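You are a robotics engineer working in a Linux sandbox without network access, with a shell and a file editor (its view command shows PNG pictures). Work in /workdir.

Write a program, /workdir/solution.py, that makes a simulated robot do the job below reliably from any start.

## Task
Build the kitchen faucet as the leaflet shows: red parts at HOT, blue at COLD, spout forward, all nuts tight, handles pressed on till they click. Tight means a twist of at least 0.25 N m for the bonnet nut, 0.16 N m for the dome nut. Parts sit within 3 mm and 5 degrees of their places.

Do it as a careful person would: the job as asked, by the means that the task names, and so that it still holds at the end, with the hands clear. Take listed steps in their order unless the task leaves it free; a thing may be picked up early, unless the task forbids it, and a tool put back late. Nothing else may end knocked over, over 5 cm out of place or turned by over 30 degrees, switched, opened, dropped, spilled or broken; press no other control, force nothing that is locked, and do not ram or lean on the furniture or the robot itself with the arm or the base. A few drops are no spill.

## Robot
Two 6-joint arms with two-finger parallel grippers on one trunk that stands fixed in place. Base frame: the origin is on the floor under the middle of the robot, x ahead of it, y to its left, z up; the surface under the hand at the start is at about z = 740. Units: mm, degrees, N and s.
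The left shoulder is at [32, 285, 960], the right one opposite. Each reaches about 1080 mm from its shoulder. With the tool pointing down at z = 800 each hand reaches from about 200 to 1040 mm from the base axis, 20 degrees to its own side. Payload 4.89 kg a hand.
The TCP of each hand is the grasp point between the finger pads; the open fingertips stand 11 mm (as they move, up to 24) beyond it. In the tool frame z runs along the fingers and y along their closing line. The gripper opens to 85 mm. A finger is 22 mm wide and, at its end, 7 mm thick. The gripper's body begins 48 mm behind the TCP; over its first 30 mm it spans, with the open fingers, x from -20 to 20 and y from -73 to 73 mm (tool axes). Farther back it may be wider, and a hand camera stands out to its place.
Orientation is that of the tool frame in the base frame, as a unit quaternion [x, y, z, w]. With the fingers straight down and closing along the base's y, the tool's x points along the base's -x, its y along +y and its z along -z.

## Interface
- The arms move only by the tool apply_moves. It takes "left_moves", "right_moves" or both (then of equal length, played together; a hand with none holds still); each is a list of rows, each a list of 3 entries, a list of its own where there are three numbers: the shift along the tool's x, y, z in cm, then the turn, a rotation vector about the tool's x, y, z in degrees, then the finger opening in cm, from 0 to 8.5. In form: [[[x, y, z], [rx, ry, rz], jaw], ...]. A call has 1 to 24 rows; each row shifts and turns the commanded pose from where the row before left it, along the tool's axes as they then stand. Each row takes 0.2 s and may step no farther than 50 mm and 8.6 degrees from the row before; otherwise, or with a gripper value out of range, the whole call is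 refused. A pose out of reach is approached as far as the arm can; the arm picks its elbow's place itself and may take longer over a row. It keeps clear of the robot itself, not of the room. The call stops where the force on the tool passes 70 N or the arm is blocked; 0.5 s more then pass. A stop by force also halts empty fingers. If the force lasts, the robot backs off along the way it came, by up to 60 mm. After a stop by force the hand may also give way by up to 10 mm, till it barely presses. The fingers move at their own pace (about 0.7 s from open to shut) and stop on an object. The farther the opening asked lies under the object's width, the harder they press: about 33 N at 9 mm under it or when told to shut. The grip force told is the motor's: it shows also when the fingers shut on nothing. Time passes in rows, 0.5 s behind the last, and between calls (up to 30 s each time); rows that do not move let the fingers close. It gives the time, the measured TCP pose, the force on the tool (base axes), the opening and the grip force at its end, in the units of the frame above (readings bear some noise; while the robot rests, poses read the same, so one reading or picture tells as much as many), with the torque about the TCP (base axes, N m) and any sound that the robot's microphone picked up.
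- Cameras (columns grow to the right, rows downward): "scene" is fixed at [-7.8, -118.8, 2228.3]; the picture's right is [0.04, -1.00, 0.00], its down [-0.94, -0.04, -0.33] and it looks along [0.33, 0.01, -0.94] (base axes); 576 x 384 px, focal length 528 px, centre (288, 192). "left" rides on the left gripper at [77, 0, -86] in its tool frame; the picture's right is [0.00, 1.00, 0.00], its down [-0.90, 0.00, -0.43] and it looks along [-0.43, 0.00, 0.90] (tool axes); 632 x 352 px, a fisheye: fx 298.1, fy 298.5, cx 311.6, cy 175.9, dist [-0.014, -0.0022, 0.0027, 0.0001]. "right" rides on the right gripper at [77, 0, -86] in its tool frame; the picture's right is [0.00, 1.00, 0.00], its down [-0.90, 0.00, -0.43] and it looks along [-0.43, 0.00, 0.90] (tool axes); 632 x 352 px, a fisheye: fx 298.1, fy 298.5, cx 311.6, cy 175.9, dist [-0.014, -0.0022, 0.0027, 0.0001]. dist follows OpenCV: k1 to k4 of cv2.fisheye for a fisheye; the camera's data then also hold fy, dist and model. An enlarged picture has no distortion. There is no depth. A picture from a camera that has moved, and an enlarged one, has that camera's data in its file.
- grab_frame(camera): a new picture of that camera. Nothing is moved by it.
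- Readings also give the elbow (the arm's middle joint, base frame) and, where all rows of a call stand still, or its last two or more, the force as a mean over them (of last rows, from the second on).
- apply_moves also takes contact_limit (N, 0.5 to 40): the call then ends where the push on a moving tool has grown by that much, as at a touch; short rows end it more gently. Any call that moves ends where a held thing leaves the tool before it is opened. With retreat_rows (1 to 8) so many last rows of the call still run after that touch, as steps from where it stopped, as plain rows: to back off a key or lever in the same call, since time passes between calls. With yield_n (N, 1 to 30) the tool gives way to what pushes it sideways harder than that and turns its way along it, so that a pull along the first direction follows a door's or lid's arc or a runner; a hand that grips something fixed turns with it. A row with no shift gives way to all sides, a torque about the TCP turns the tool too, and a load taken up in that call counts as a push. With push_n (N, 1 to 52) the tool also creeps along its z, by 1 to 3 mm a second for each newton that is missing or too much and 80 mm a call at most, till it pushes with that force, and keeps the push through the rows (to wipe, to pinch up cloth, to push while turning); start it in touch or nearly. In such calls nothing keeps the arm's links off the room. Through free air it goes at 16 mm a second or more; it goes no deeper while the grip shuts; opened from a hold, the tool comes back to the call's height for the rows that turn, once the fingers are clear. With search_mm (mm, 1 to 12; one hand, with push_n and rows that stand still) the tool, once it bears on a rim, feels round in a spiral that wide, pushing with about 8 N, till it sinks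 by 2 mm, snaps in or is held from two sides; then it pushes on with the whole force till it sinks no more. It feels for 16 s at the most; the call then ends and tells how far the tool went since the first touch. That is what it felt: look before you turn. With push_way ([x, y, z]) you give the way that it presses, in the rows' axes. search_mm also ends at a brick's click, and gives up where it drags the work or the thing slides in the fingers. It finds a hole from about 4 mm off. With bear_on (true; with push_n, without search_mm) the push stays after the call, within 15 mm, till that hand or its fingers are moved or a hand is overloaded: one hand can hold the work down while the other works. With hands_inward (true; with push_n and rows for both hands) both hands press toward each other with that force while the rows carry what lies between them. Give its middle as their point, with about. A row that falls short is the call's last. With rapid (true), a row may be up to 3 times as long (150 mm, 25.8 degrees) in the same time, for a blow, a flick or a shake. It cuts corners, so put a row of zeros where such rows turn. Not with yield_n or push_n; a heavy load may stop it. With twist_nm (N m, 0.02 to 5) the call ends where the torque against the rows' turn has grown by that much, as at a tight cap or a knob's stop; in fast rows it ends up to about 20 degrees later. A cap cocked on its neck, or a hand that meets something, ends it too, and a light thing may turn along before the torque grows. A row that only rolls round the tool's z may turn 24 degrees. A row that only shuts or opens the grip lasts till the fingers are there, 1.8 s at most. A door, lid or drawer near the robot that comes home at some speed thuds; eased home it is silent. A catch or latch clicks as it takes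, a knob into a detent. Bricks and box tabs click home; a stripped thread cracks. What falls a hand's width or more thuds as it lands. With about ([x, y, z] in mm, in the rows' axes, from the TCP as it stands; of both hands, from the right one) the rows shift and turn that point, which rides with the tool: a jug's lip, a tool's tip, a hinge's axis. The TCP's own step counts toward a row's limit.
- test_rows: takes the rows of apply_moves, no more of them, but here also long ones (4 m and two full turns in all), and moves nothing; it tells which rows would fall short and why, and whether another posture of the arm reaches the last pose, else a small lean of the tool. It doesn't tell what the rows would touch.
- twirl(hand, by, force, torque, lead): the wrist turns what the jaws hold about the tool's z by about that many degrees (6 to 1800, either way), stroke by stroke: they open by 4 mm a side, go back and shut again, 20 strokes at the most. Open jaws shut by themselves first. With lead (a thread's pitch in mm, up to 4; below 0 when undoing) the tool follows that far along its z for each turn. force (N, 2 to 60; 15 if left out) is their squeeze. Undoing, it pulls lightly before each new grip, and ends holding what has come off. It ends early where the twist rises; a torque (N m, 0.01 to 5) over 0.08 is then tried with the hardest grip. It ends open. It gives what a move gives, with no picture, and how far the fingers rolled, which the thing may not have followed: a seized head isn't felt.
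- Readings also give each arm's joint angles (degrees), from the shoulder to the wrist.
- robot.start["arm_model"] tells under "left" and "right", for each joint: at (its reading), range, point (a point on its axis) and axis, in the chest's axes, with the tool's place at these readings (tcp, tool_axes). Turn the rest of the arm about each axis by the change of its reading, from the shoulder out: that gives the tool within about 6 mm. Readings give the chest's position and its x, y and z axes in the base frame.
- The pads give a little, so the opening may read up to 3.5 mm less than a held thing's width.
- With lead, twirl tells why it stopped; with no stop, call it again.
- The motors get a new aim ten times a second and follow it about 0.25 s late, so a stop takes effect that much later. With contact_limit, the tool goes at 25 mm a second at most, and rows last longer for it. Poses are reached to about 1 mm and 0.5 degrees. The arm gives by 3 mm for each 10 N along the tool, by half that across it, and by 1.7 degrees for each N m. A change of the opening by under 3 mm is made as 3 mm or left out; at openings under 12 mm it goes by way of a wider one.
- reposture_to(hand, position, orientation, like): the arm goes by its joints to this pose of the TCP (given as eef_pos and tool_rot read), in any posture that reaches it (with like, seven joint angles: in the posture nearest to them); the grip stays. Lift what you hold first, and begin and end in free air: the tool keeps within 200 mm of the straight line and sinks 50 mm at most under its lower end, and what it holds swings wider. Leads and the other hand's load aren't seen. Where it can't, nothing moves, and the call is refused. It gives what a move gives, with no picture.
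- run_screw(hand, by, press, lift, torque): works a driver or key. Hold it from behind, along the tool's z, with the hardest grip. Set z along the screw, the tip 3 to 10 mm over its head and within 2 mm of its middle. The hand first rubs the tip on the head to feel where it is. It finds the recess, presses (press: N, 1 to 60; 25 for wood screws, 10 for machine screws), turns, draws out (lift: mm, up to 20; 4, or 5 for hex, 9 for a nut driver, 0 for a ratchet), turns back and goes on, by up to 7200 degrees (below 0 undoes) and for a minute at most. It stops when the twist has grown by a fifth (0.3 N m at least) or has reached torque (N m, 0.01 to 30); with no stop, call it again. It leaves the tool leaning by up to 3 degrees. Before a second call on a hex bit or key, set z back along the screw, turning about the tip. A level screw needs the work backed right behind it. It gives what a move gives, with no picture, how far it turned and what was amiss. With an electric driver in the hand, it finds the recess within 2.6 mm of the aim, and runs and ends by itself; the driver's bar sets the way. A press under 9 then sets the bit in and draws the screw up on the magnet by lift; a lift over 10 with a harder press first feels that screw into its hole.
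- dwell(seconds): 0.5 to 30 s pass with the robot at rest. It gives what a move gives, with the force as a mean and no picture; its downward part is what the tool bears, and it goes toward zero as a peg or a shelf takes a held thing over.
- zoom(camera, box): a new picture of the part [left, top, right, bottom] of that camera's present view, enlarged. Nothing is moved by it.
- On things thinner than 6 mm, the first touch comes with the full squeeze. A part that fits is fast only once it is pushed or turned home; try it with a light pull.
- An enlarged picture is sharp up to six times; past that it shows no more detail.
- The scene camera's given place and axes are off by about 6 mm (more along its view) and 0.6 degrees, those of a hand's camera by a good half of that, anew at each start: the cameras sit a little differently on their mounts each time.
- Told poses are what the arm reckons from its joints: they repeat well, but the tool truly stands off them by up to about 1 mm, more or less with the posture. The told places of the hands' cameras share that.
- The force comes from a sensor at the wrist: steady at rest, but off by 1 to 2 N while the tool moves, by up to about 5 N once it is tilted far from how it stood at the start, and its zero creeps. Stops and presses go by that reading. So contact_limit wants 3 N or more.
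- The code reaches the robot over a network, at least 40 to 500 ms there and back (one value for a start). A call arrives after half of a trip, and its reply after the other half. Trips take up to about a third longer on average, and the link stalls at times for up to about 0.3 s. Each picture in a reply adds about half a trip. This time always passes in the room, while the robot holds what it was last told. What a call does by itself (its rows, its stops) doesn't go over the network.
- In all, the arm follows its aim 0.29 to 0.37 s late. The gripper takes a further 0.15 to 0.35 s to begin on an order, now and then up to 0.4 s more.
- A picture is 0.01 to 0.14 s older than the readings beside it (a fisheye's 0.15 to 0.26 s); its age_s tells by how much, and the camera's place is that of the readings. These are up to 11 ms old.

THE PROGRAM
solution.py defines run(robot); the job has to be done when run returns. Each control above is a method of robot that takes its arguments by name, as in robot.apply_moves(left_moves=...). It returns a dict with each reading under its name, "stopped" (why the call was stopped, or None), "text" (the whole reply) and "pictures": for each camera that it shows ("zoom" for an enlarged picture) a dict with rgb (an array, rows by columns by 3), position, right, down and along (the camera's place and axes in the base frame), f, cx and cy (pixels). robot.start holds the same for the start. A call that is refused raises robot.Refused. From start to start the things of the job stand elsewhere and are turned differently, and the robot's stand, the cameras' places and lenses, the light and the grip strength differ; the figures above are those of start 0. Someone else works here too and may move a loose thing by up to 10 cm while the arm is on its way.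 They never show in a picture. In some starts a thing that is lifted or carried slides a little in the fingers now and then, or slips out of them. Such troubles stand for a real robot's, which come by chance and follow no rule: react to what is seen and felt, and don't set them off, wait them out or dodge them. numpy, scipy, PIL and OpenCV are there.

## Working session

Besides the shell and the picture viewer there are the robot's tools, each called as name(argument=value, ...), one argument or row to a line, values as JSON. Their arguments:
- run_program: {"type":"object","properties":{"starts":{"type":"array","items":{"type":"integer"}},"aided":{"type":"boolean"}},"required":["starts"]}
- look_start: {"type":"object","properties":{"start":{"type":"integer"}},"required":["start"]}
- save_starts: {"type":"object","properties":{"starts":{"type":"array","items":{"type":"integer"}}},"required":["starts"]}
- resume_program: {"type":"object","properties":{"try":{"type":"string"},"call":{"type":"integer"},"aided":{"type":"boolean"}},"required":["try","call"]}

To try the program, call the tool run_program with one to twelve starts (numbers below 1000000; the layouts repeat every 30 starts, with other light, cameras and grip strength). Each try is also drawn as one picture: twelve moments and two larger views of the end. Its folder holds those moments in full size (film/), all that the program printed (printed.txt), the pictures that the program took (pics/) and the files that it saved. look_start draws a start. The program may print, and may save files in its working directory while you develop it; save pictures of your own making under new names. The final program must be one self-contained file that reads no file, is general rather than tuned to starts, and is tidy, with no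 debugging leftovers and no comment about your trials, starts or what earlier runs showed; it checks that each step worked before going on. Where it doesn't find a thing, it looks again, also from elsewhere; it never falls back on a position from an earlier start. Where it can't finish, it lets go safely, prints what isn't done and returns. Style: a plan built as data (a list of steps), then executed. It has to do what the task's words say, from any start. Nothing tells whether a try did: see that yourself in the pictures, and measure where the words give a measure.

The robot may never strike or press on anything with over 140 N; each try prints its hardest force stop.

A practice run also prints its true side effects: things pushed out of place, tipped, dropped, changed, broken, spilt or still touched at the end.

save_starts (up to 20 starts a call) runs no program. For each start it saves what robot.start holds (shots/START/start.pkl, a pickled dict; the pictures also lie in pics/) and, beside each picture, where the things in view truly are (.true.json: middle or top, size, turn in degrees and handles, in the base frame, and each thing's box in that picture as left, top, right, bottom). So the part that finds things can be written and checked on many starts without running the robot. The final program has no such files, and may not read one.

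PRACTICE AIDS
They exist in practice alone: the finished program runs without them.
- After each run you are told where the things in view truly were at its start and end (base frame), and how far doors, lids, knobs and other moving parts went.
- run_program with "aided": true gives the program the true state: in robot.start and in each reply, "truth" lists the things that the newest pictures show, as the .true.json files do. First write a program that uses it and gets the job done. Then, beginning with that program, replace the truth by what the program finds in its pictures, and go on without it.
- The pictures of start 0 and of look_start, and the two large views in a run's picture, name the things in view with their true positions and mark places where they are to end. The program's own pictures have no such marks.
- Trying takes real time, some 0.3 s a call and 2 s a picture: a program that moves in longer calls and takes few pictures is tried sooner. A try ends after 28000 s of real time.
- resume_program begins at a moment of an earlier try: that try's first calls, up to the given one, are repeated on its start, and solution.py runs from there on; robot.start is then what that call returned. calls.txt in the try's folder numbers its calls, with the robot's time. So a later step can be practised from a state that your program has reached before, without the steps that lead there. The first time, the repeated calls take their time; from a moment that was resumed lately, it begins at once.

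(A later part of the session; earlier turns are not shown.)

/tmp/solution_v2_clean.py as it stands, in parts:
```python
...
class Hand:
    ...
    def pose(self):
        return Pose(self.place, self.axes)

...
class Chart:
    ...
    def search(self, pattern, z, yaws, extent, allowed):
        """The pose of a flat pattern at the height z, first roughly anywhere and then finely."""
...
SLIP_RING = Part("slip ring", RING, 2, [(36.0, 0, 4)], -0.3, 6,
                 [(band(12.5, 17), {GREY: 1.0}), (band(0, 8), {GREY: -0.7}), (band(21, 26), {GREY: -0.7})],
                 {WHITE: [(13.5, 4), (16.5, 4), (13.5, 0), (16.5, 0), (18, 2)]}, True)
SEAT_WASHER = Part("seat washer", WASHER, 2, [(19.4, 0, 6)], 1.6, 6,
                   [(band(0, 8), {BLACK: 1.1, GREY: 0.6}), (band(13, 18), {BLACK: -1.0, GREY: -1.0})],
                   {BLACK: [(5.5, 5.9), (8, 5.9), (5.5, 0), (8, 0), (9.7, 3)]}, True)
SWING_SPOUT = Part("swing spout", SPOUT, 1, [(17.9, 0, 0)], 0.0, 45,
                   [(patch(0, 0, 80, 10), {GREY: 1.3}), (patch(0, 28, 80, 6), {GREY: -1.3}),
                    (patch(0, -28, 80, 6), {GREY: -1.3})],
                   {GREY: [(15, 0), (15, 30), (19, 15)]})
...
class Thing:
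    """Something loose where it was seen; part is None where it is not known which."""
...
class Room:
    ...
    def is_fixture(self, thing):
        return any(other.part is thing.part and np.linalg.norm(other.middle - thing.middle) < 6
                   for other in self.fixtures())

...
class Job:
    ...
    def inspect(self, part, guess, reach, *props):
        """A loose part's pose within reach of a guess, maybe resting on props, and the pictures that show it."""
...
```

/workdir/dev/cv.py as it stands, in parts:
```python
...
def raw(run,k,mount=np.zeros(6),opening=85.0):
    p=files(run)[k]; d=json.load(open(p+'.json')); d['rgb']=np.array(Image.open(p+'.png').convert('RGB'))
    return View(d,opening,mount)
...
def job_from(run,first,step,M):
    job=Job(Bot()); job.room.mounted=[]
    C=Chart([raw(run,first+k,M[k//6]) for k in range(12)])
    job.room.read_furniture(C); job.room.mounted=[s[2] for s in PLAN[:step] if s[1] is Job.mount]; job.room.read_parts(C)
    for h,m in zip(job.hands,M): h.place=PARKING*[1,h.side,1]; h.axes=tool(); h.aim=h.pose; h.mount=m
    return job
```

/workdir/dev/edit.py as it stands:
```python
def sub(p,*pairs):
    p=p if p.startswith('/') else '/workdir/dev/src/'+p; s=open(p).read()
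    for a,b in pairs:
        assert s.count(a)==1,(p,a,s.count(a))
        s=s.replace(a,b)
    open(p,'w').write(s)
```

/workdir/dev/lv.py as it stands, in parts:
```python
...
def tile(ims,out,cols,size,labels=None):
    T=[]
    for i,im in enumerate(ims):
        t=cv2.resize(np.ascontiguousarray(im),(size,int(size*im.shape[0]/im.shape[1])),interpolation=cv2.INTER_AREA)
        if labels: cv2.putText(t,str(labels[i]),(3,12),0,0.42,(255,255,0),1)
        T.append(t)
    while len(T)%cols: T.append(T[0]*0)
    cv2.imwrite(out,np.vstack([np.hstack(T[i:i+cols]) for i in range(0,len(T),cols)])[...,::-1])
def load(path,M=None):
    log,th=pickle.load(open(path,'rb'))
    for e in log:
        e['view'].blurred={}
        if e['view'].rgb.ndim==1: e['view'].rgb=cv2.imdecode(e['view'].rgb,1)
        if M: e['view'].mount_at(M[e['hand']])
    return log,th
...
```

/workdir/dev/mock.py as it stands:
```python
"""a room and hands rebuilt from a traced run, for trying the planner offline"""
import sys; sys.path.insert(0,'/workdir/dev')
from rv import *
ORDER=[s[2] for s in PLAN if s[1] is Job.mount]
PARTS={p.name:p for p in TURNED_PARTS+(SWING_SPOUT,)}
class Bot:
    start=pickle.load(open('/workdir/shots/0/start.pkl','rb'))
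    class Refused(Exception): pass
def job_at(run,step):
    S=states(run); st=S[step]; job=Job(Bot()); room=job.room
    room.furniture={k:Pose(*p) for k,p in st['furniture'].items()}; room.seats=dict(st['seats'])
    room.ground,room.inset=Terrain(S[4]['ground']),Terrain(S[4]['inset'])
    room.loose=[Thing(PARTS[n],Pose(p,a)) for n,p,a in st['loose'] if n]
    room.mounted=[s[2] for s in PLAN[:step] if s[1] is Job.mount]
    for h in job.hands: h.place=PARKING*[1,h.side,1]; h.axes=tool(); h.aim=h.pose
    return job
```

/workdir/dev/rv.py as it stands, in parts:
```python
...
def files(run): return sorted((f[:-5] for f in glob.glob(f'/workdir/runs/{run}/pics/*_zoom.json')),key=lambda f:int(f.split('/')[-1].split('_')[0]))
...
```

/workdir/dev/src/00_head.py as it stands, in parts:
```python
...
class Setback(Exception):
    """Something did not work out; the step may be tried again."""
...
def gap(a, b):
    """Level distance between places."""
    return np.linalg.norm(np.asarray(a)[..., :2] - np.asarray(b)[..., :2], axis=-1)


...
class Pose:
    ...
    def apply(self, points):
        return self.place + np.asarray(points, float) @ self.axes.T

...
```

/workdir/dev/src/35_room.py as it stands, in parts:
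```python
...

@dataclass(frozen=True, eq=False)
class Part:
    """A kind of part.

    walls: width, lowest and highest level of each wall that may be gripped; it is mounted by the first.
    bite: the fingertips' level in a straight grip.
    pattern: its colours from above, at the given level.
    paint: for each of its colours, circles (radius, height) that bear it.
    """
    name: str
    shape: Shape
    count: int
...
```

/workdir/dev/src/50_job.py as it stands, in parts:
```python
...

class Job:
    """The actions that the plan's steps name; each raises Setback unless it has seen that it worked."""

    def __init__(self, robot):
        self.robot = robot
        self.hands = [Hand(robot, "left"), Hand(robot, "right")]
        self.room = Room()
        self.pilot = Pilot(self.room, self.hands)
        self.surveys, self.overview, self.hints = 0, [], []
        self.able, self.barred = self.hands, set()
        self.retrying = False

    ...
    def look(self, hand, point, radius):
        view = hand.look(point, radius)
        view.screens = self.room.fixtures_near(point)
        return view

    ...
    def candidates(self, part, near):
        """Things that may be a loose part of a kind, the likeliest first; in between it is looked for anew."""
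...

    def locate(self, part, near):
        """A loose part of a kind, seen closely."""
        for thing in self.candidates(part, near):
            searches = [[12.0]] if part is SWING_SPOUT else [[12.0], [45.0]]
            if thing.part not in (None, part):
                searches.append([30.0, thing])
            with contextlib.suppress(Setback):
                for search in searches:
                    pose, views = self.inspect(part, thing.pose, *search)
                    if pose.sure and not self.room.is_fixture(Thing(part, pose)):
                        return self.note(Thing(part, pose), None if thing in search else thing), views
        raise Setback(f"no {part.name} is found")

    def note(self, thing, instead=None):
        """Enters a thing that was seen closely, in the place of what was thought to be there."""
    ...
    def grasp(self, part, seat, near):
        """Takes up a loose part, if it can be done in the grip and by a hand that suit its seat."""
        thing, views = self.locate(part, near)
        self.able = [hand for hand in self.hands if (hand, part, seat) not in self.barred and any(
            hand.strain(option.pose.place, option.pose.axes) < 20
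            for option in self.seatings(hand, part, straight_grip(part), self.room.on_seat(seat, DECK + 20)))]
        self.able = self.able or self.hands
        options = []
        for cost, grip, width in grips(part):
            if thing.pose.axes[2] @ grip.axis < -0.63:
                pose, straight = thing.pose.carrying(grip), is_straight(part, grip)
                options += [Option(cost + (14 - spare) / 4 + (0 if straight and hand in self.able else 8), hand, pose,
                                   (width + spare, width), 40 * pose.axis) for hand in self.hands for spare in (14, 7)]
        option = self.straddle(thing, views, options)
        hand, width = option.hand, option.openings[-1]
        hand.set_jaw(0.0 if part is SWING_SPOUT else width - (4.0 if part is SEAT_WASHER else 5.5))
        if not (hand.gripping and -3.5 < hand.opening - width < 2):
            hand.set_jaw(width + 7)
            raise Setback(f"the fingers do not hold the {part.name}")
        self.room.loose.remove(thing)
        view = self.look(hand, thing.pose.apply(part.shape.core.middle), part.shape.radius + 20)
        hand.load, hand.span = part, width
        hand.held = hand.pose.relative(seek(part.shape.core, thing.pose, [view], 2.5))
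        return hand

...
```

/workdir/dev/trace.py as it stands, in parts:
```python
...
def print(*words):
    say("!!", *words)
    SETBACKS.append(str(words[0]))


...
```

```bash
cd /workdir; cat > dev/t_324c.py <<'EOF'
import sys; sys.path.insert(0,'/workdir/dev')
from cv import *
run='042_start324'
F=files(run); M=pickle.load(open('/tmp/M324.pkl','rb'))
job=job_from(run,0,5,M); room=job.room
def hit(k):
    d=json.load(open(F[k]+'.json'))
    pos=np.array(d['position']); al=np.array(d['along']); t=(755-pos[2])/al[2]; return pos+t*al,d
out=[]
for k in range(39,len(F)):
    h,d=hit(k)
    out.append(f"{k}:{h[0]:.0f},{h[1]:.0f}/{d['f']:.0f}" if d['f']>400 else '.')
print(' '.join(out[150:]))
import inspect as I
print(I.signature(tile))
tile([np.array(Image.open(F[k]+'.png').convert('RGB')) for k in (69,70,71,84,85,86,87,118,119,122,123,172)],'/tmp/s.png',4,300,[str(k) for k in (69,70,71,84,85,86,87,118,119,122,123,172)])
EOF
python3 dev/t_324c.py
```

```text
. . . . . . . . . . . . 201:518,116/696 202:620,176/705 203:625,76/704 204:523,17/706 205:486,-63/704 206:603,-63/701 . . . . . . . . . . . . 219:372,22/1589 220:374,117/1588 221:318,69/1773 . . . . . . . . . . . . 234:569,-56/1589 235:610,16/1586 236:610,16/995 237:570,-57/991 . . . . . . . . . . . . 250:519,116/698 251:621,177/708 252:626,75/704 253:525,16/703 254:486,-63/704 255:604,-63/706 . . . . . . . . . . . . 268:372,22/1582 269:372,117/1586 270:313,70/1753 . . . . . . . . . . . . 283:601,-31/1588 284:600,52/1586 285:600,52/995 286:600,-30/1004 . . . . . . . . . . . . 299:518,116/706 300:620,176/705 301:625,74/704 302:524,17/704 303:484,-64/702 304:603,-65/707 . . . . . . . . . . . . 317:374,25/1586 318:372,119/1591 319:320,72/1760 . . . . . . . . . . . . 332:601,-33/1593 333:601,50/1591 334:601,49/1001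 335:601,-33/1002 . . . . . . . . . . . . 348:517,116/699 349:620,175/710 350:626,75/704 351:524,17/703 352:486,-64/703 353:603,-63/706 . . . . . . . . . . . . 366:375,26/1591 367:374,119/1588 368:336,73/1760 . . . . . . . . . . . . 381:600,-32/1595 382:600,49/1591 383:600,49/996 384:601,-33/1000 . . . . . . . . . . . . 397:518,116/703 398:619,175/712 399:623,74/706 400:522,16/701 401:482,-62/704 402:599,-63/705 . . . . . . . . . . . . 415:374,25/1589 416:376,119/1582 417:317,72/1773 . . . . . . . . . . . . 430:600,-34/1582 431:601,49/1591 432:601,49/1003 433:600,-33/1003 . . . . . . . . . . . . 446:516,118/700 447:620,176/705 448:622,76/706 449:521,17/707 450:481,-63/703 451:598,-63/706 . . . . . . . . . . . . 464:373,25/1595 465:374,120/1588
(ims, out, cols, size, labels=None)
```

View /tmp/s.png

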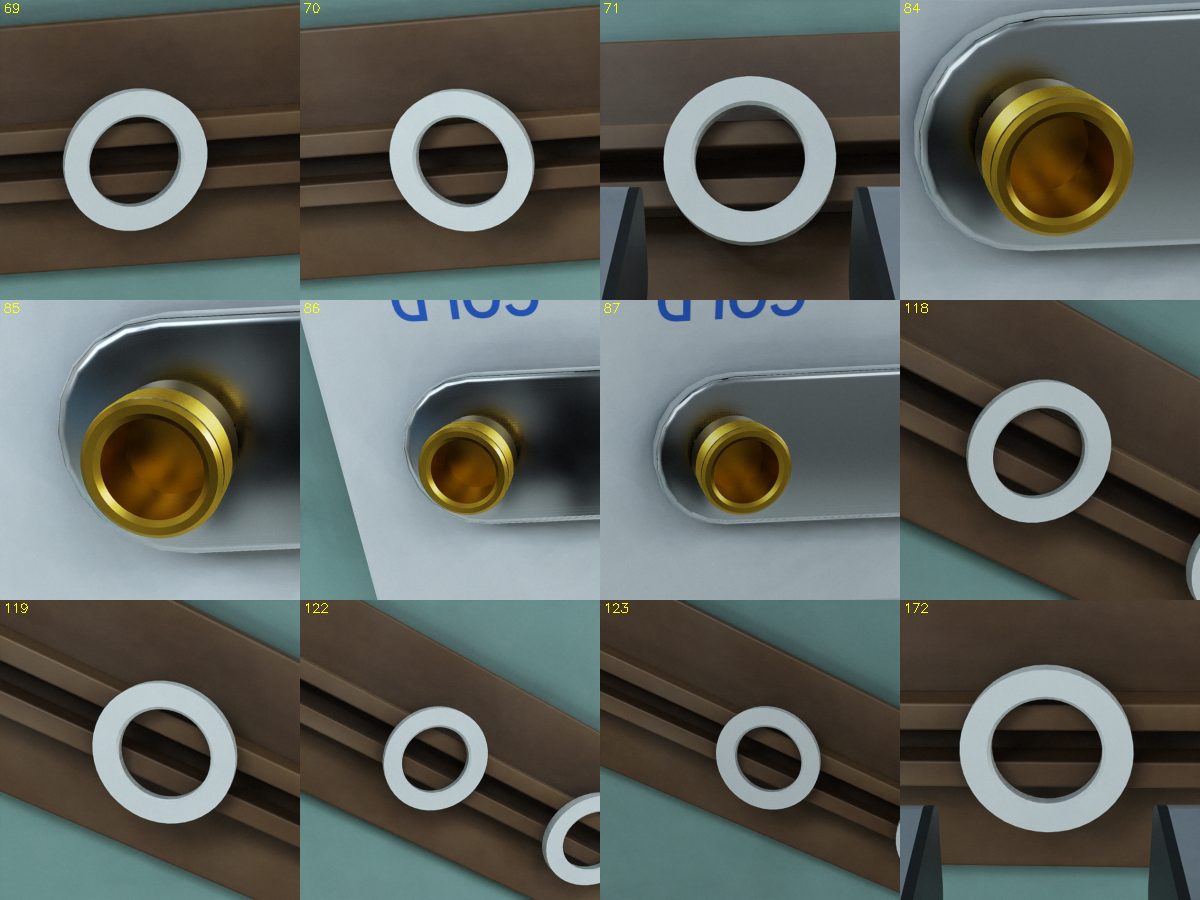

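```bash
cd /workdir; cat > dev/t_324d.py <<'EOF'
import sys; sys.path.insert(0,'/workdir/dev')
from cv import *
run='042_start324'
F=files(run); M=pickle.load(open('/tmp/M324.pkl','rb'))
job=job_from(run,0,5,M); room=job.room
ring=[t for t in room.loose if t.part is SLIP_RING and t.pose.place[1]<100][0]
def hand_of(k):
    return None
for ks,reach,props in (((69,70),12,[]),((118,119),12,[]),((120,121),45,[]),((122,123),30,[ring]),((170,171),12,[]),((219,220),12,[]),((268,269),12,[]),((317,318),12,[]),((366,367),12,[])):
    res=[]
    for m in M:
        V=[raw(run,k,m) for k in ks]
        job.close_views=lambda *a,V=V: V
        p,_=job.inspect(SEAT_WASHER,ring.pose,reach,*props)
        res.append(f"{p.place} tilt {p.tilt:.0f} m {p.match:.2f}")
    print(ks,res)
EOF
python3 dev/t_324d.py
# matches of finds in traced runs: true (within 6 mm of the truth) against false
cat > dev/t_m.py <<'EOF'
import re,glob,numpy as np
T,Fs=[],[]
for f in sorted(glob.glob('/workdir/runs/0[34]*/log.txt')):
    if int(f.split('/')[-2][:3])<33: continue
    for l in open(f):
        m=re.search(r'inspect \[\s*([-\d.]+)\s+([-\d.]+)\s+([-\d.]+)\s*\] tilt ([\d.]+) m ([\d.]+) true \[([-\d.]+), ([-\d.]+), ([-\d.]+)\]',l)
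        if m:
            v=list(map(float,m.groups())); d=np.hypot(v[0]-v[5],v[1]-v[6])
            if v[4]>0.55:
                (T if d<26 else Fs).append((v[4],f.split('/')[-2],round(d),v[3],l[:14]))
print(len(T),np.histogram([t[0] for t in T],[.55,.6,.65,.7,.75,.8,.85,2])[0])
sp=[x for x in Fs if 60<x[2]<100]; Fs=[x for x in Fs if not 60<x[2]<100]
print('spout-like',len(sp),np.histogram([t[0] for t in sp],[.55,.6,.65,.7,.75,.8,.85,2])[0])
print(len(Fs)); [print(x) for x in sorted(Fs)[:60]]
EOF
python3 dev/t_m.py
```

```text
(69, 70) ['[323.8  72.4 766.4] tilt 78 m 0.66', '[324.3  69.3 758.6] tilt 77 m 0.64']
(118, 119) ['[323.2  64.3 766.5] tilt 71 m 0.51', '[328.6  70.6 754.2] tilt 14 m 0.48']
(120, 121) ['[323.3  64.2 766.4] tilt 71 m 0.37', '[331.1  71.3 746.5] tilt 27 m 0.38']
(122, 123) ['[328.8  70.5 747.1] tilt 76 m 0.63', '[326.8  70.2 750.1] tilt 76 m 0.61']
(170, 171) ['[327.2  68.8 755.7] tilt 74 m 0.69', '[324.4  69.3 758.6] tilt 77 m 0.69']
(219, 220) ['[323.8  72.3 766.9] tilt 79 m 0.71', '[324.3  69.3 758.6] tilt 78 m 0.71']
(268, 269) ['[326.6  69.2 757.6] tilt 74 m 0.63', '[324.5  69.9 761. ] tilt 74 m 0.61']
(317, 318) ['[326.9  71.2 755.6] tilt 74 m 0.64', '[324.2  71.6 758.6] tilt 77 m 0.66']
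(366, 367) ['[327.8  72.3 752.3] tilt 75 m 0.60', '[325.3  73.1 757.3] tilt 76 m 0.66']
586 [  0   1   1  11  23  93 457]
spout-like 116 [ 1  2  1  4  2 10 96]
23
(0.57, '035_start80', 363, 155.0, '[4208s c1936] ')
(0.59, '035_start84', 37, 84.4, '[3283s c1861] ')
(0.59, '040_start279', 421, 83.1, '[2574s c1496] ')
(0.6, '035_start84', 28, 68.4, '[2989s c1688] ')
(0.61, '040_start286', 45, 61.9, '[3424s c2064] ')
(0.62, '040_start279', 434, 84.3, '[2956s c1704] ')
(0.64, '035_start84', 38, 83.1, '[3485s c1983] ')
(0.65, '035_start83', 36, 87.0, '[2171s c1177] ')
(0.65, '040_start286', 42, 84.2, '[3514s c2123] ')
(0.66, '035_start84', 30, 76.1, '[3383s c1922] ')
(0.66, '040_start299', 39, 87.4, '[1364s c802]  ')
(0.68, '035_start84', 35, 89.2, '[1826s c1016] ')
(0.71, '035_start80', 128, 22.2, '[2526s c1204] ')
(0.72, '035_start84', 30, 69.9, '[2708s c1521] ')
(0.73, '036_start174', 164, 77.4, '[341s c219]   ')
(0.77, '035_start84', 37, 89.2, '[3272s c1855] ')
(0.79, '035_start84', 37, 88.9, '[3372s c1916] ')
(0.8, '035_start84', 37, 89.4, '[3474s c1977] ')
(0.85, '040_start286', 518, 0.0, '[2506s c1466] ')
(0.91, '040_start286', 542, 90.2, '[2376s c1396] ')
(0.92, '040_start282', 145, 0.0, '[640s c365]   ')
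(0.96, '040_start286', 310, 169.4, '[2171s c1300] ')
(0.99, '035_start83', 138, 179.9, '[1270s c642]  ')
```

```bash
cd /workdir; cp -r dev/src /tmp/src_bak15; grep -n 'locate\|candidates' dev/trace.py dev/drop*.py dev/short.py | head; cat dev/short.py; sed -n 112,151p dev/src/00_head.py
python3 - <<'EOF'
import sys; sys.path.insert(0,'dev')
from edit import sub
sub('50_job.py',
('''        self.surveys, self.overview, self.hints = 0, [], []
''','''        self.surveys, self.overview, self.hints, self.missed = 0, [], [], []
'''),
('''    def locate(self, part, near):
        """A loose part of a kind, seen closely."""
        for thing in self.candidates(part, near):
            searches = [[12.0]] if part is SWING_SPOUT else [[12.0], [45.0]]
            if thing.part not in (None, part):
                searches.append([30.0, thing])
            with contextlib.suppress(Setback):
                for search in searches:
                    pose, views = self.inspect(part, thing.pose, *search)
                    if pose.sure and not self.room.is_fixture(Thing(part, pose)):
                        return self.note(Thing(part, pose), None if thing in search else thing), views
        raise Setback(f"no {part.name} is found")
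''','''    def finds(self, part, near):
        """Close fits of a loose part; they are trusted less where another kind was charted or a grasp has missed."""
        for thing in self.candidates(part, near):
            stranger = thing.part not in (None, part)
            searches = [[12.0]] + [[45.0]] * (part is not SWING_SPOUT) + [[30.0, thing]] * stranger
            with contextlib.suppress(Setback):
                for search in searches:
                    pose, views = self.inspect(part, thing.pose, *search)
                    found = Thing(part, pose)
                    if pose.sure and not self.room.is_fixture(found):
                        misses = sum(gap(other.middle, found.middle) < 15 for other in self.missed)
                        trust = pose.match - 0.2 * stranger - 0.1 * misses
                        yield Find(trust, found, None if thing in search else thing, views)

    def locate(self, part, near):
        """A loose part of a kind, seen closely; a doubtful find counts only if the search brings no better one."""
        finds = []
        for find in self.finds(part, near):
            finds.append(find)
            if find.trust > SURE:
                break
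        if not finds:
            raise Setback(f"no {part.name} is found")
        best = max(finds, key=lambda find: find.trust)
        return self.note(best.thing, best.instead), best.views
'''),
('''        thing, views = self.locate(part, near)
        self.able''','''        thing, views = self.locate(part, near)
        self.missed.append(thing)  # till the fingers hold it
        self.able'''),
('''        self.room.loose.remove(thing)
        view = self.look(hand, thing.pose.apply(part.shape.core.middle)''','''        self.missed.clear()
        self.room.loose.remove(thing)
        view = self.look(hand, thing.pose.apply(part.shape.core.middle)'''),
('''class Job:
''','''@dataclass(frozen=True, eq=False)
class Find:
    """A thing that was fitted in close views, with the charted thing that it would replace."""
    trust: float
    thing: Thing
    instead: Thing
    views: list


class Job:
'''))
EOF
sed -n 1,40p dev/src/00_head.py
```

```text
# ---------------------------------------------------------------- development: the spout alone
PLAN = PLAN[:4] + PLAN[18:21]
    place: np.ndarray
    axes: np.ndarray = field(default_factory=lambda: np.eye(3))
    match: float = 0.0

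    @property
    def axis(self):
        return self.axes[:, 2]

    @property
    def tilt(self):
        return angle_between(self.axis, UP)

    @property
    def sure(self):
        return self.match > 0.55

    @property
    def inverse(self):
        return self.relative(Pose(np.zeros(3)))

    def apply(self, points):
        return self.place + np.asarray(points, float) @ self.axes.T

    def local(self, points):
        return (points - self.place) @ self.axes

    def carrying(self, inner):
        """A pose that is given in this one's axes, in the base frame."""
        return Pose(self.apply(inner.place), self.axes @ inner.axes, inner.match)

    def relative(self, outer):
        """A pose of the base frame in this one's axes."""
        return Pose(self.local(outer.place), self.axes.T @ outer.axes, outer.match)

    def moved(self, twist):
        return Pose(self.place + twist[:3], turn(np.degrees(twist[3:])) @ self.axes, self.match)


def best_of(poses):
    return max(poses, key=lambda pose: pose.match)
"""Builds the kitchen faucet as its leaflet shows.

The hand cameras chart the table by colour. Each part is then measured closely by fitting its shape to
the edges in two pictures, gripped, lowered onto its seat by feel, and looked at again. PLAN, at the end
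of the file, lists the steps; one that meets a setback is tried again after a new look over the table.

Lengths are in mm, angles in degrees, forces in N; places are in the base frame.
"""
import contextlib
import functools
import heapq
import itertools
from dataclasses import dataclass, field

import cv2
import numpy as np
from scipy import ndimage
from scipy.optimize import least_squares
from scipy.spatial.transform import Rotation

TABLE = 740.0
UP = np.array([0.0, 0.0, 1.0])
DOWNWARD = np.diag([-1.0, 1.0, -1.0])


class Setback(Exception):
    """Something did not work out; the step may be tried again."""


# ---------------------------------------------------------------- geometry

def turn(vector):
    """Rotation matrix of a rotation vector."""
    return Rotation.from_rotvec(np.asarray(vector, float), degrees=True).as_matrix()


def turn_of(matrix):
    return Rotation.from_matrix(matrix).as_rotvec(degrees=True)
```

```bash
cd /workdir; python3 - <<'EOF'
import sys; sys.path.insert(0,'dev')
from edit import sub
sub('00_head.py',
('''DOWNWARD = np.diag([-1.0, 1.0, -1.0])
''','''DOWNWARD = np.diag([-1.0, 1.0, -1.0])
SURE = 0.55
'''),
('''        return self.match > 0.55
''','''        return self.match > SURE
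'''))
EOF
cat dev/build.py; cat > dev/washers.py <<'EOF'


# ---------------------------------------------------------------- development: the washers alone
PLAN = PLAN[:6]
EOF
python3 dev/build.py trace washers; tail -5 solution.py
```

```text
import glob, sys
text = "".join(open(f).read() for f in sorted(glob.glob("/workdir/dev/src/*.py")))
for extra in sys.argv[1:]:
    text += f"\n{extra}\n" if "=" in extra else open(f"/workdir/dev/{extra}.py").read()
compile(text, "solution.py", "exec")
open("/workdir/solution.py", "w").write(text)
print(len(text.splitlines()), "lines")
2143 lines
    _print(f"{len(SETBACKS) - 1} setbacks; {SETBACKS[-1][:60] if SETBACKS else ''}; real {time.time() - began:.0f} cpu {time.process_time():.0f} MB {resource.getrusage(0).ru_maxrss >> 10}")


# ---------------------------------------------------------------- development: the washers alone
PLAN = PLAN[:6]
```

run_program(
  starts=[324,54],
  aided=true,
)

```text
start 324: the program ran to its end; ended at 536 s after 344 calls; force stops 0; side effects: none; picture: runs/043_start324/film.png
truly, at the start (base frame, mm): faucet body middle [536.0, 110.0, 789.0], turned -87.0 degrees; seat washer middle [389.0, 269.0, 743.0], turned -29.0 degrees; hot cartridge middle [556.0, -121.0, 763.0], turned 114.0 degrees; valve cover middle [544.0, 354.0, 758.0], turned 9.0 degrees; seat washer middle [328.0, -95.0, 758.0], turned -43.0 degrees; cold cartridge middle [456.0, 523.0, 763.0], turned 65.0 degrees; valve cover middle [438.0, -139.0, 758.0], turned -168.0 degrees; slip ring middle [323.0, 140.0, 757.0], turned -86.0 degrees; swing spout middle [535.0, -300.0, 762.0], turned -18.0 degrees; slip ring middle [328.0, 70.0, 757.0], turned -86.0 degrees; bonnet nut middle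 [470.0, 338.0, 747.0], turned 165.0 degrees; hot handle middle [291.0, -267.0, 753.0], turned -110.0 degrees; bonnet nut middle [344.0, -90.0, 747.0], turned -133.0 degrees; cold handle middle [304.0, 315.0, 753.0], turned -16.0 degrees; dome nut middle [438.0, 462.0, 751.0], turned 28.0 degrees; spout rest middle [528.0, -285.0, 763.0], turned -101.0 degrees
truly, at the end (base frame, mm): faucet body middle [536.0, 110.0, 789.0], turned -87.0 degrees; seat washer middle [531.0, 210.0, 797.0], turned -43.0 degrees; hot cartridge middle [556.0, -121.0, 763.0], turned 114.0 degrees; valve cover middle [544.0, 354.0, 758.0], turned 9.0 degrees; seat washer middle [541.0, 11.0, 797.0], turned -46.0 degrees; cold cartridge middle [456.0, 523.0, 763.0], turned 65.0 degrees; valve cover middle [438.0, -139.0, 758.0], turned -168.0 degrees; slip ring middle [323.0, 140.0, 757.0], turned -86.0 degrees; swing spout middle [535.0, -300.0, 762.0], turned -18.0 degrees; slip ring middle [328.0, 70.0, 757.0], turned -86.0 degrees; bonnet nut middle [470.0, 338.0, 747.0], turned 165.0 degrees; hot handle middle [291.0, -267.0, 753.0], turned -110.0 degrees; bonnet nut middle [344.0, -90.0, 747.0], turned -133.0 degrees; cold handle middle [304.0, 315.0, 753.0], turned -16.0 degrees; dome nut middle [438.0, 462.0, 751.0], turned 28.0 degrees; spout rest middle [528.0, -285.0, 763.0], turned -101.0 degrees
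1 setbacks; The faucet is built.; real 615 cpu 127 MB 380

start 54: the program ran to its end; ended at 556 s after 278 calls; force stops 0; side effects: none; picture: runs/043_start54/film.png
truly, at the start (base frame, mm): faucet body middle [536.0, 110.0, 789.0], turned -87.0 degrees; seat washer middle [389.0, 269.0, 743.0], turned -29.0 degrees; hot cartridge middle [556.0, -121.0, 763.0], turned 114.0 degrees; valve cover middle [544.0, 354.0, 758.0], turned 9.0 degrees; seat washer middle [328.0, -95.0, 758.0], turned -43.0 degrees; cold cartridge middle [456.0, 523.0, 763.0], turned 65.0 degrees; valve cover middle [438.0, -139.0, 758.0], turned -168.0 degrees; slip ring middle [323.0, 140.0, 757.0], turned -86.0 degrees; swing spout middle [535.0, -300.0, 762.0], turned -18.0 degrees; slip ring middle [328.0, 70.0, 757.0], turned -86.0 degrees; bonnet nut middle [470.0, 338.0, 747.0], turned 165.0 degrees; hot handle middle [291.0, -267.0, 753.0], turned -110.0 degrees; bonnet nut middle [344.0, -90.0, 747.0], turned -133.0 degrees; cold handle middle [304.0, 315.0, 753.0], turned -16.0 degrees; dome nut middle [438.0, 462.0, 751.0], turned 28.0 degrees; spout rest middle [528.0, -285.0, 763.0], turned -101.0 degrees
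truly, at the end (base frame, mm): faucet body middle [536.0, 110.0, 789.0], turned -87.0 degrees; seat washer middle [531.0, 209.0, 797.0], turned -44.0 degrees; hot cartridge middle [556.0, -121.0, 763.0], turned 114.0 degrees; valve cover middle [544.0, 354.0, 758.0], turned 9.0 degrees; seat washer middle [541.0, 11.0, 797.0], turned -44.0 degrees; cold cartridge middle [456.0, 523.0, 763.0], turned 65.0 degrees; valve cover middle [438.0, -139.0, 758.0], turned -168.0 degrees; slip ring middle [323.0, 140.0, 757.0], turned -86.0 degrees; swing spout middle [535.0, -300.0, 762.0], turned -18.0 degrees; slip ring middle [328.0, 70.0, 757.0], turned -86.0 degrees; bonnet nut middle [470.0, 338.0, 747.0], turned 165.0 degrees; hot handle middle [291.0, -267.0, 753.0], turned -110.0 degrees; bonnet nut middle [344.0, -90.0, 747.0], turned -133.0 degrees; cold handle middle [304.0, 315.0, 753.0], turned -16.0 degrees; dome nut middle [438.0, 462.0, 751.0], turned 28.0 degrees; spout rest middle [528.0, -285.0, 763.0], turned -101.0 degrees
0 setbacks; The faucet is built.; real 592 cpu 113 MB 382
```

```bash
cd /workdir; grep -n 'inspect\|!!\|straddle\|last\|grasp' runs/043_start324/log.txt | cut -c1-170
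```

```text
11:[154s c96]   inspect [389.9 268.5 740.2] tilt 0.0 m 0.97 true [389.0, 269.0, 743.0] tilt 0 
12:[157s c99]    last [393.3 269.  740.2] tilt 0.0 m 0.00 moved 3.4 v32 
13:[157s c99] !! mount the seat washer at HOT: the seat washer is no longer where it was seen
17:[233s c156]   inspect [549.5 215.3 794.7] tilt 70.7 m 0.12 true [393.0, 350.0, 743.0] tilt 0 
20:[243s c162]   inspect [393.5 349.3 739.7] tilt 0.0 m 0.97 true [393.0, 350.0, 743.0] tilt 0 
21:[246s c165]    last [393.6 349.1 739.7] tilt 0.0 m 0.96 moved 0.2 v51 
22:[250s c166]   straddle left [393.4 349.3 740. ] tilt 0.0 m 0.97 tool [393.5 349.5 766.6] yaw -30 tilt 0 jaw 33 v51 
23:[252s c168]   grasp open 17.7 held [-0.2  0.3 26.7] m 0.65 slant 0 able ['left', 'right'] 
34:[334s c230]   inspect [532.2 209.2 794.4] tilt 0.0 m 0.00 true [531.0, 210.0, 797.0] tilt 0 (cpu 12)
36:[351s c236]   inspect [531.7 100.5 783.3] tilt 0.0 m 0.00 true [531.0, 210.0, 797.0] tilt 0 (cpu 12)
38:[368s c242]   inspect [545.7   5.3 791.7] tilt 0.0 m 0.00 true [531.0, 210.0, 797.0] tilt 0 (cpu 12)
41:[440s c285]   inspect [326.7  68.  753.3] tilt 75.5 m 0.67 true [328.0, -95.0, 758.0] tilt 0 
43:[449s c291]   inspect [327.9  69.6 754.9] tilt 14.5 m 0.44 true [328.0, -95.0, 758.0] tilt 0 
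45:[461s c297]   inspect [324.6  69.2 758.4] tilt 78.1 m 0.59 true [328.0, -95.0, 758.0] tilt 0 
47:[472s c303]   inspect [336.  -91.7 750.3] tilt 80.6 m 0.33 true [328.0, -95.0, 758.0] tilt 0 
49:[481s c309]   inspect [335.5 -91.6 750.9] tilt 79.6 m 0.26 true [328.0, -95.0, 758.0] tilt 0 
51:[493s c315]   inspect [328.7 -95.5 754.4] tilt 0.0 m 0.96 true [328.0, -95.0, 758.0] tilt 0 
52:[501s c318]    last [328.8 -95.5 754.4] tilt 0.0 m 0.99 moved 0.1 v100 
53:[505s c319]   straddle right [328.7 -95.4 754.6] tilt 0.0 m 0.97 tool [328.5 -95.6 781.9] yaw -30 tilt 0 jaw 33 v100 
54:[506s c321]   grasp open 17.2 held [ 0.1  0.5 27.4] m 0.73 slant 0 able ['left', 'right'] (cpu 89)
62:[536s c344] !! The faucet is built.
```

```bash
cd /workdir; python3 dev/build.py; awk 'length>120' solution.py | wc -l; grep -n 'truth\|open(\|pickle\|LET FALL\|development' solution.py | head; python3 -m pyflakes solution.py 2>&1 | head; cp solution.py /tmp/solution_v3_clean.py; md5sum solution.py; diff /tmp/solution_v2_clean.py solution.py
```

```text
1974 lines
0
python3.13: No module named pyflakes
414d062b5d25c219f6d7762eed58bcf7  solution.py
23a24
> SURE = 0.55
126c127
<         return self.match > 0.55
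---
>         return self.match > SURE
1462a1464,1472
> @dataclass(frozen=True, eq=False)
> class Find:
>     """A thing that was fitted in close views, with the charted thing that it would replace."""
>     trust: float
>     thing: Thing
>     instead: Thing
>     views: list
> 
> 
1471c1481
<         self.surveys, self.overview, self.hints = 0, [], []
---
>         self.surveys, self.overview, self.hints, self.missed = 0, [], [], []
1568,1569c1578,1579
<     def locate(self, part, near):
<         """A loose part of a kind, seen closely."""
---
>     def finds(self, part, near):
>         """Close fits of a loose part; they are trusted less where another kind was charted or a grasp has missed."""
1571,1573c1581,1582
<             searches = [[12.0]] if part is SWING_SPOUT else [[12.0], [45.0]]
<             if thing.part not in (None, part):
<                 searches.append([30.0, thing])
---
>             stranger = thing.part not in (None, part)
>             searches = [[12.0]] + [[45.0]] * (part is not SWING_SPOUT) + [[30.0, thing]] * stranger
1577,1579c1586,1602
<                     if pose.sure and not self.room.is_fixture(Thing(part, pose)):
<                         return self.note(Thing(part, pose), None if thing in search else thing), views
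<         raise Setback(f"no {part.name} is found")
---
>                     found = Thing(part, pose)
>                     if pose.sure and not self.room.is_fixture(found):
>                         misses = sum(gap(other.middle, found.middle) < 15 for other in self.missed)
>                         trust = pose.match - 0.2 * stranger - 0.1 * misses
>                         yield Find(trust, found, None if thing in search else thing, views)
> 
>     def locate(self, part, near):
>         """A loose part of a kind, seen closely; a doubtful find counts only if the search brings no better one."""
>         finds = []
>         for find in self.finds(part, near):
>             finds.append(find)
>             if find.trust > SURE:
>                 break
>         if not finds:
>             raise Setback(f"no {part.name} is found")
>         best = max(finds, key=lambda find: find.trust)
>         return self.note(best.thing, best.instead), best.views
1663a1687
>         self.missed.append(thing)  # till the fingers hold it
1679a1704
>         self.missed.clear()
```

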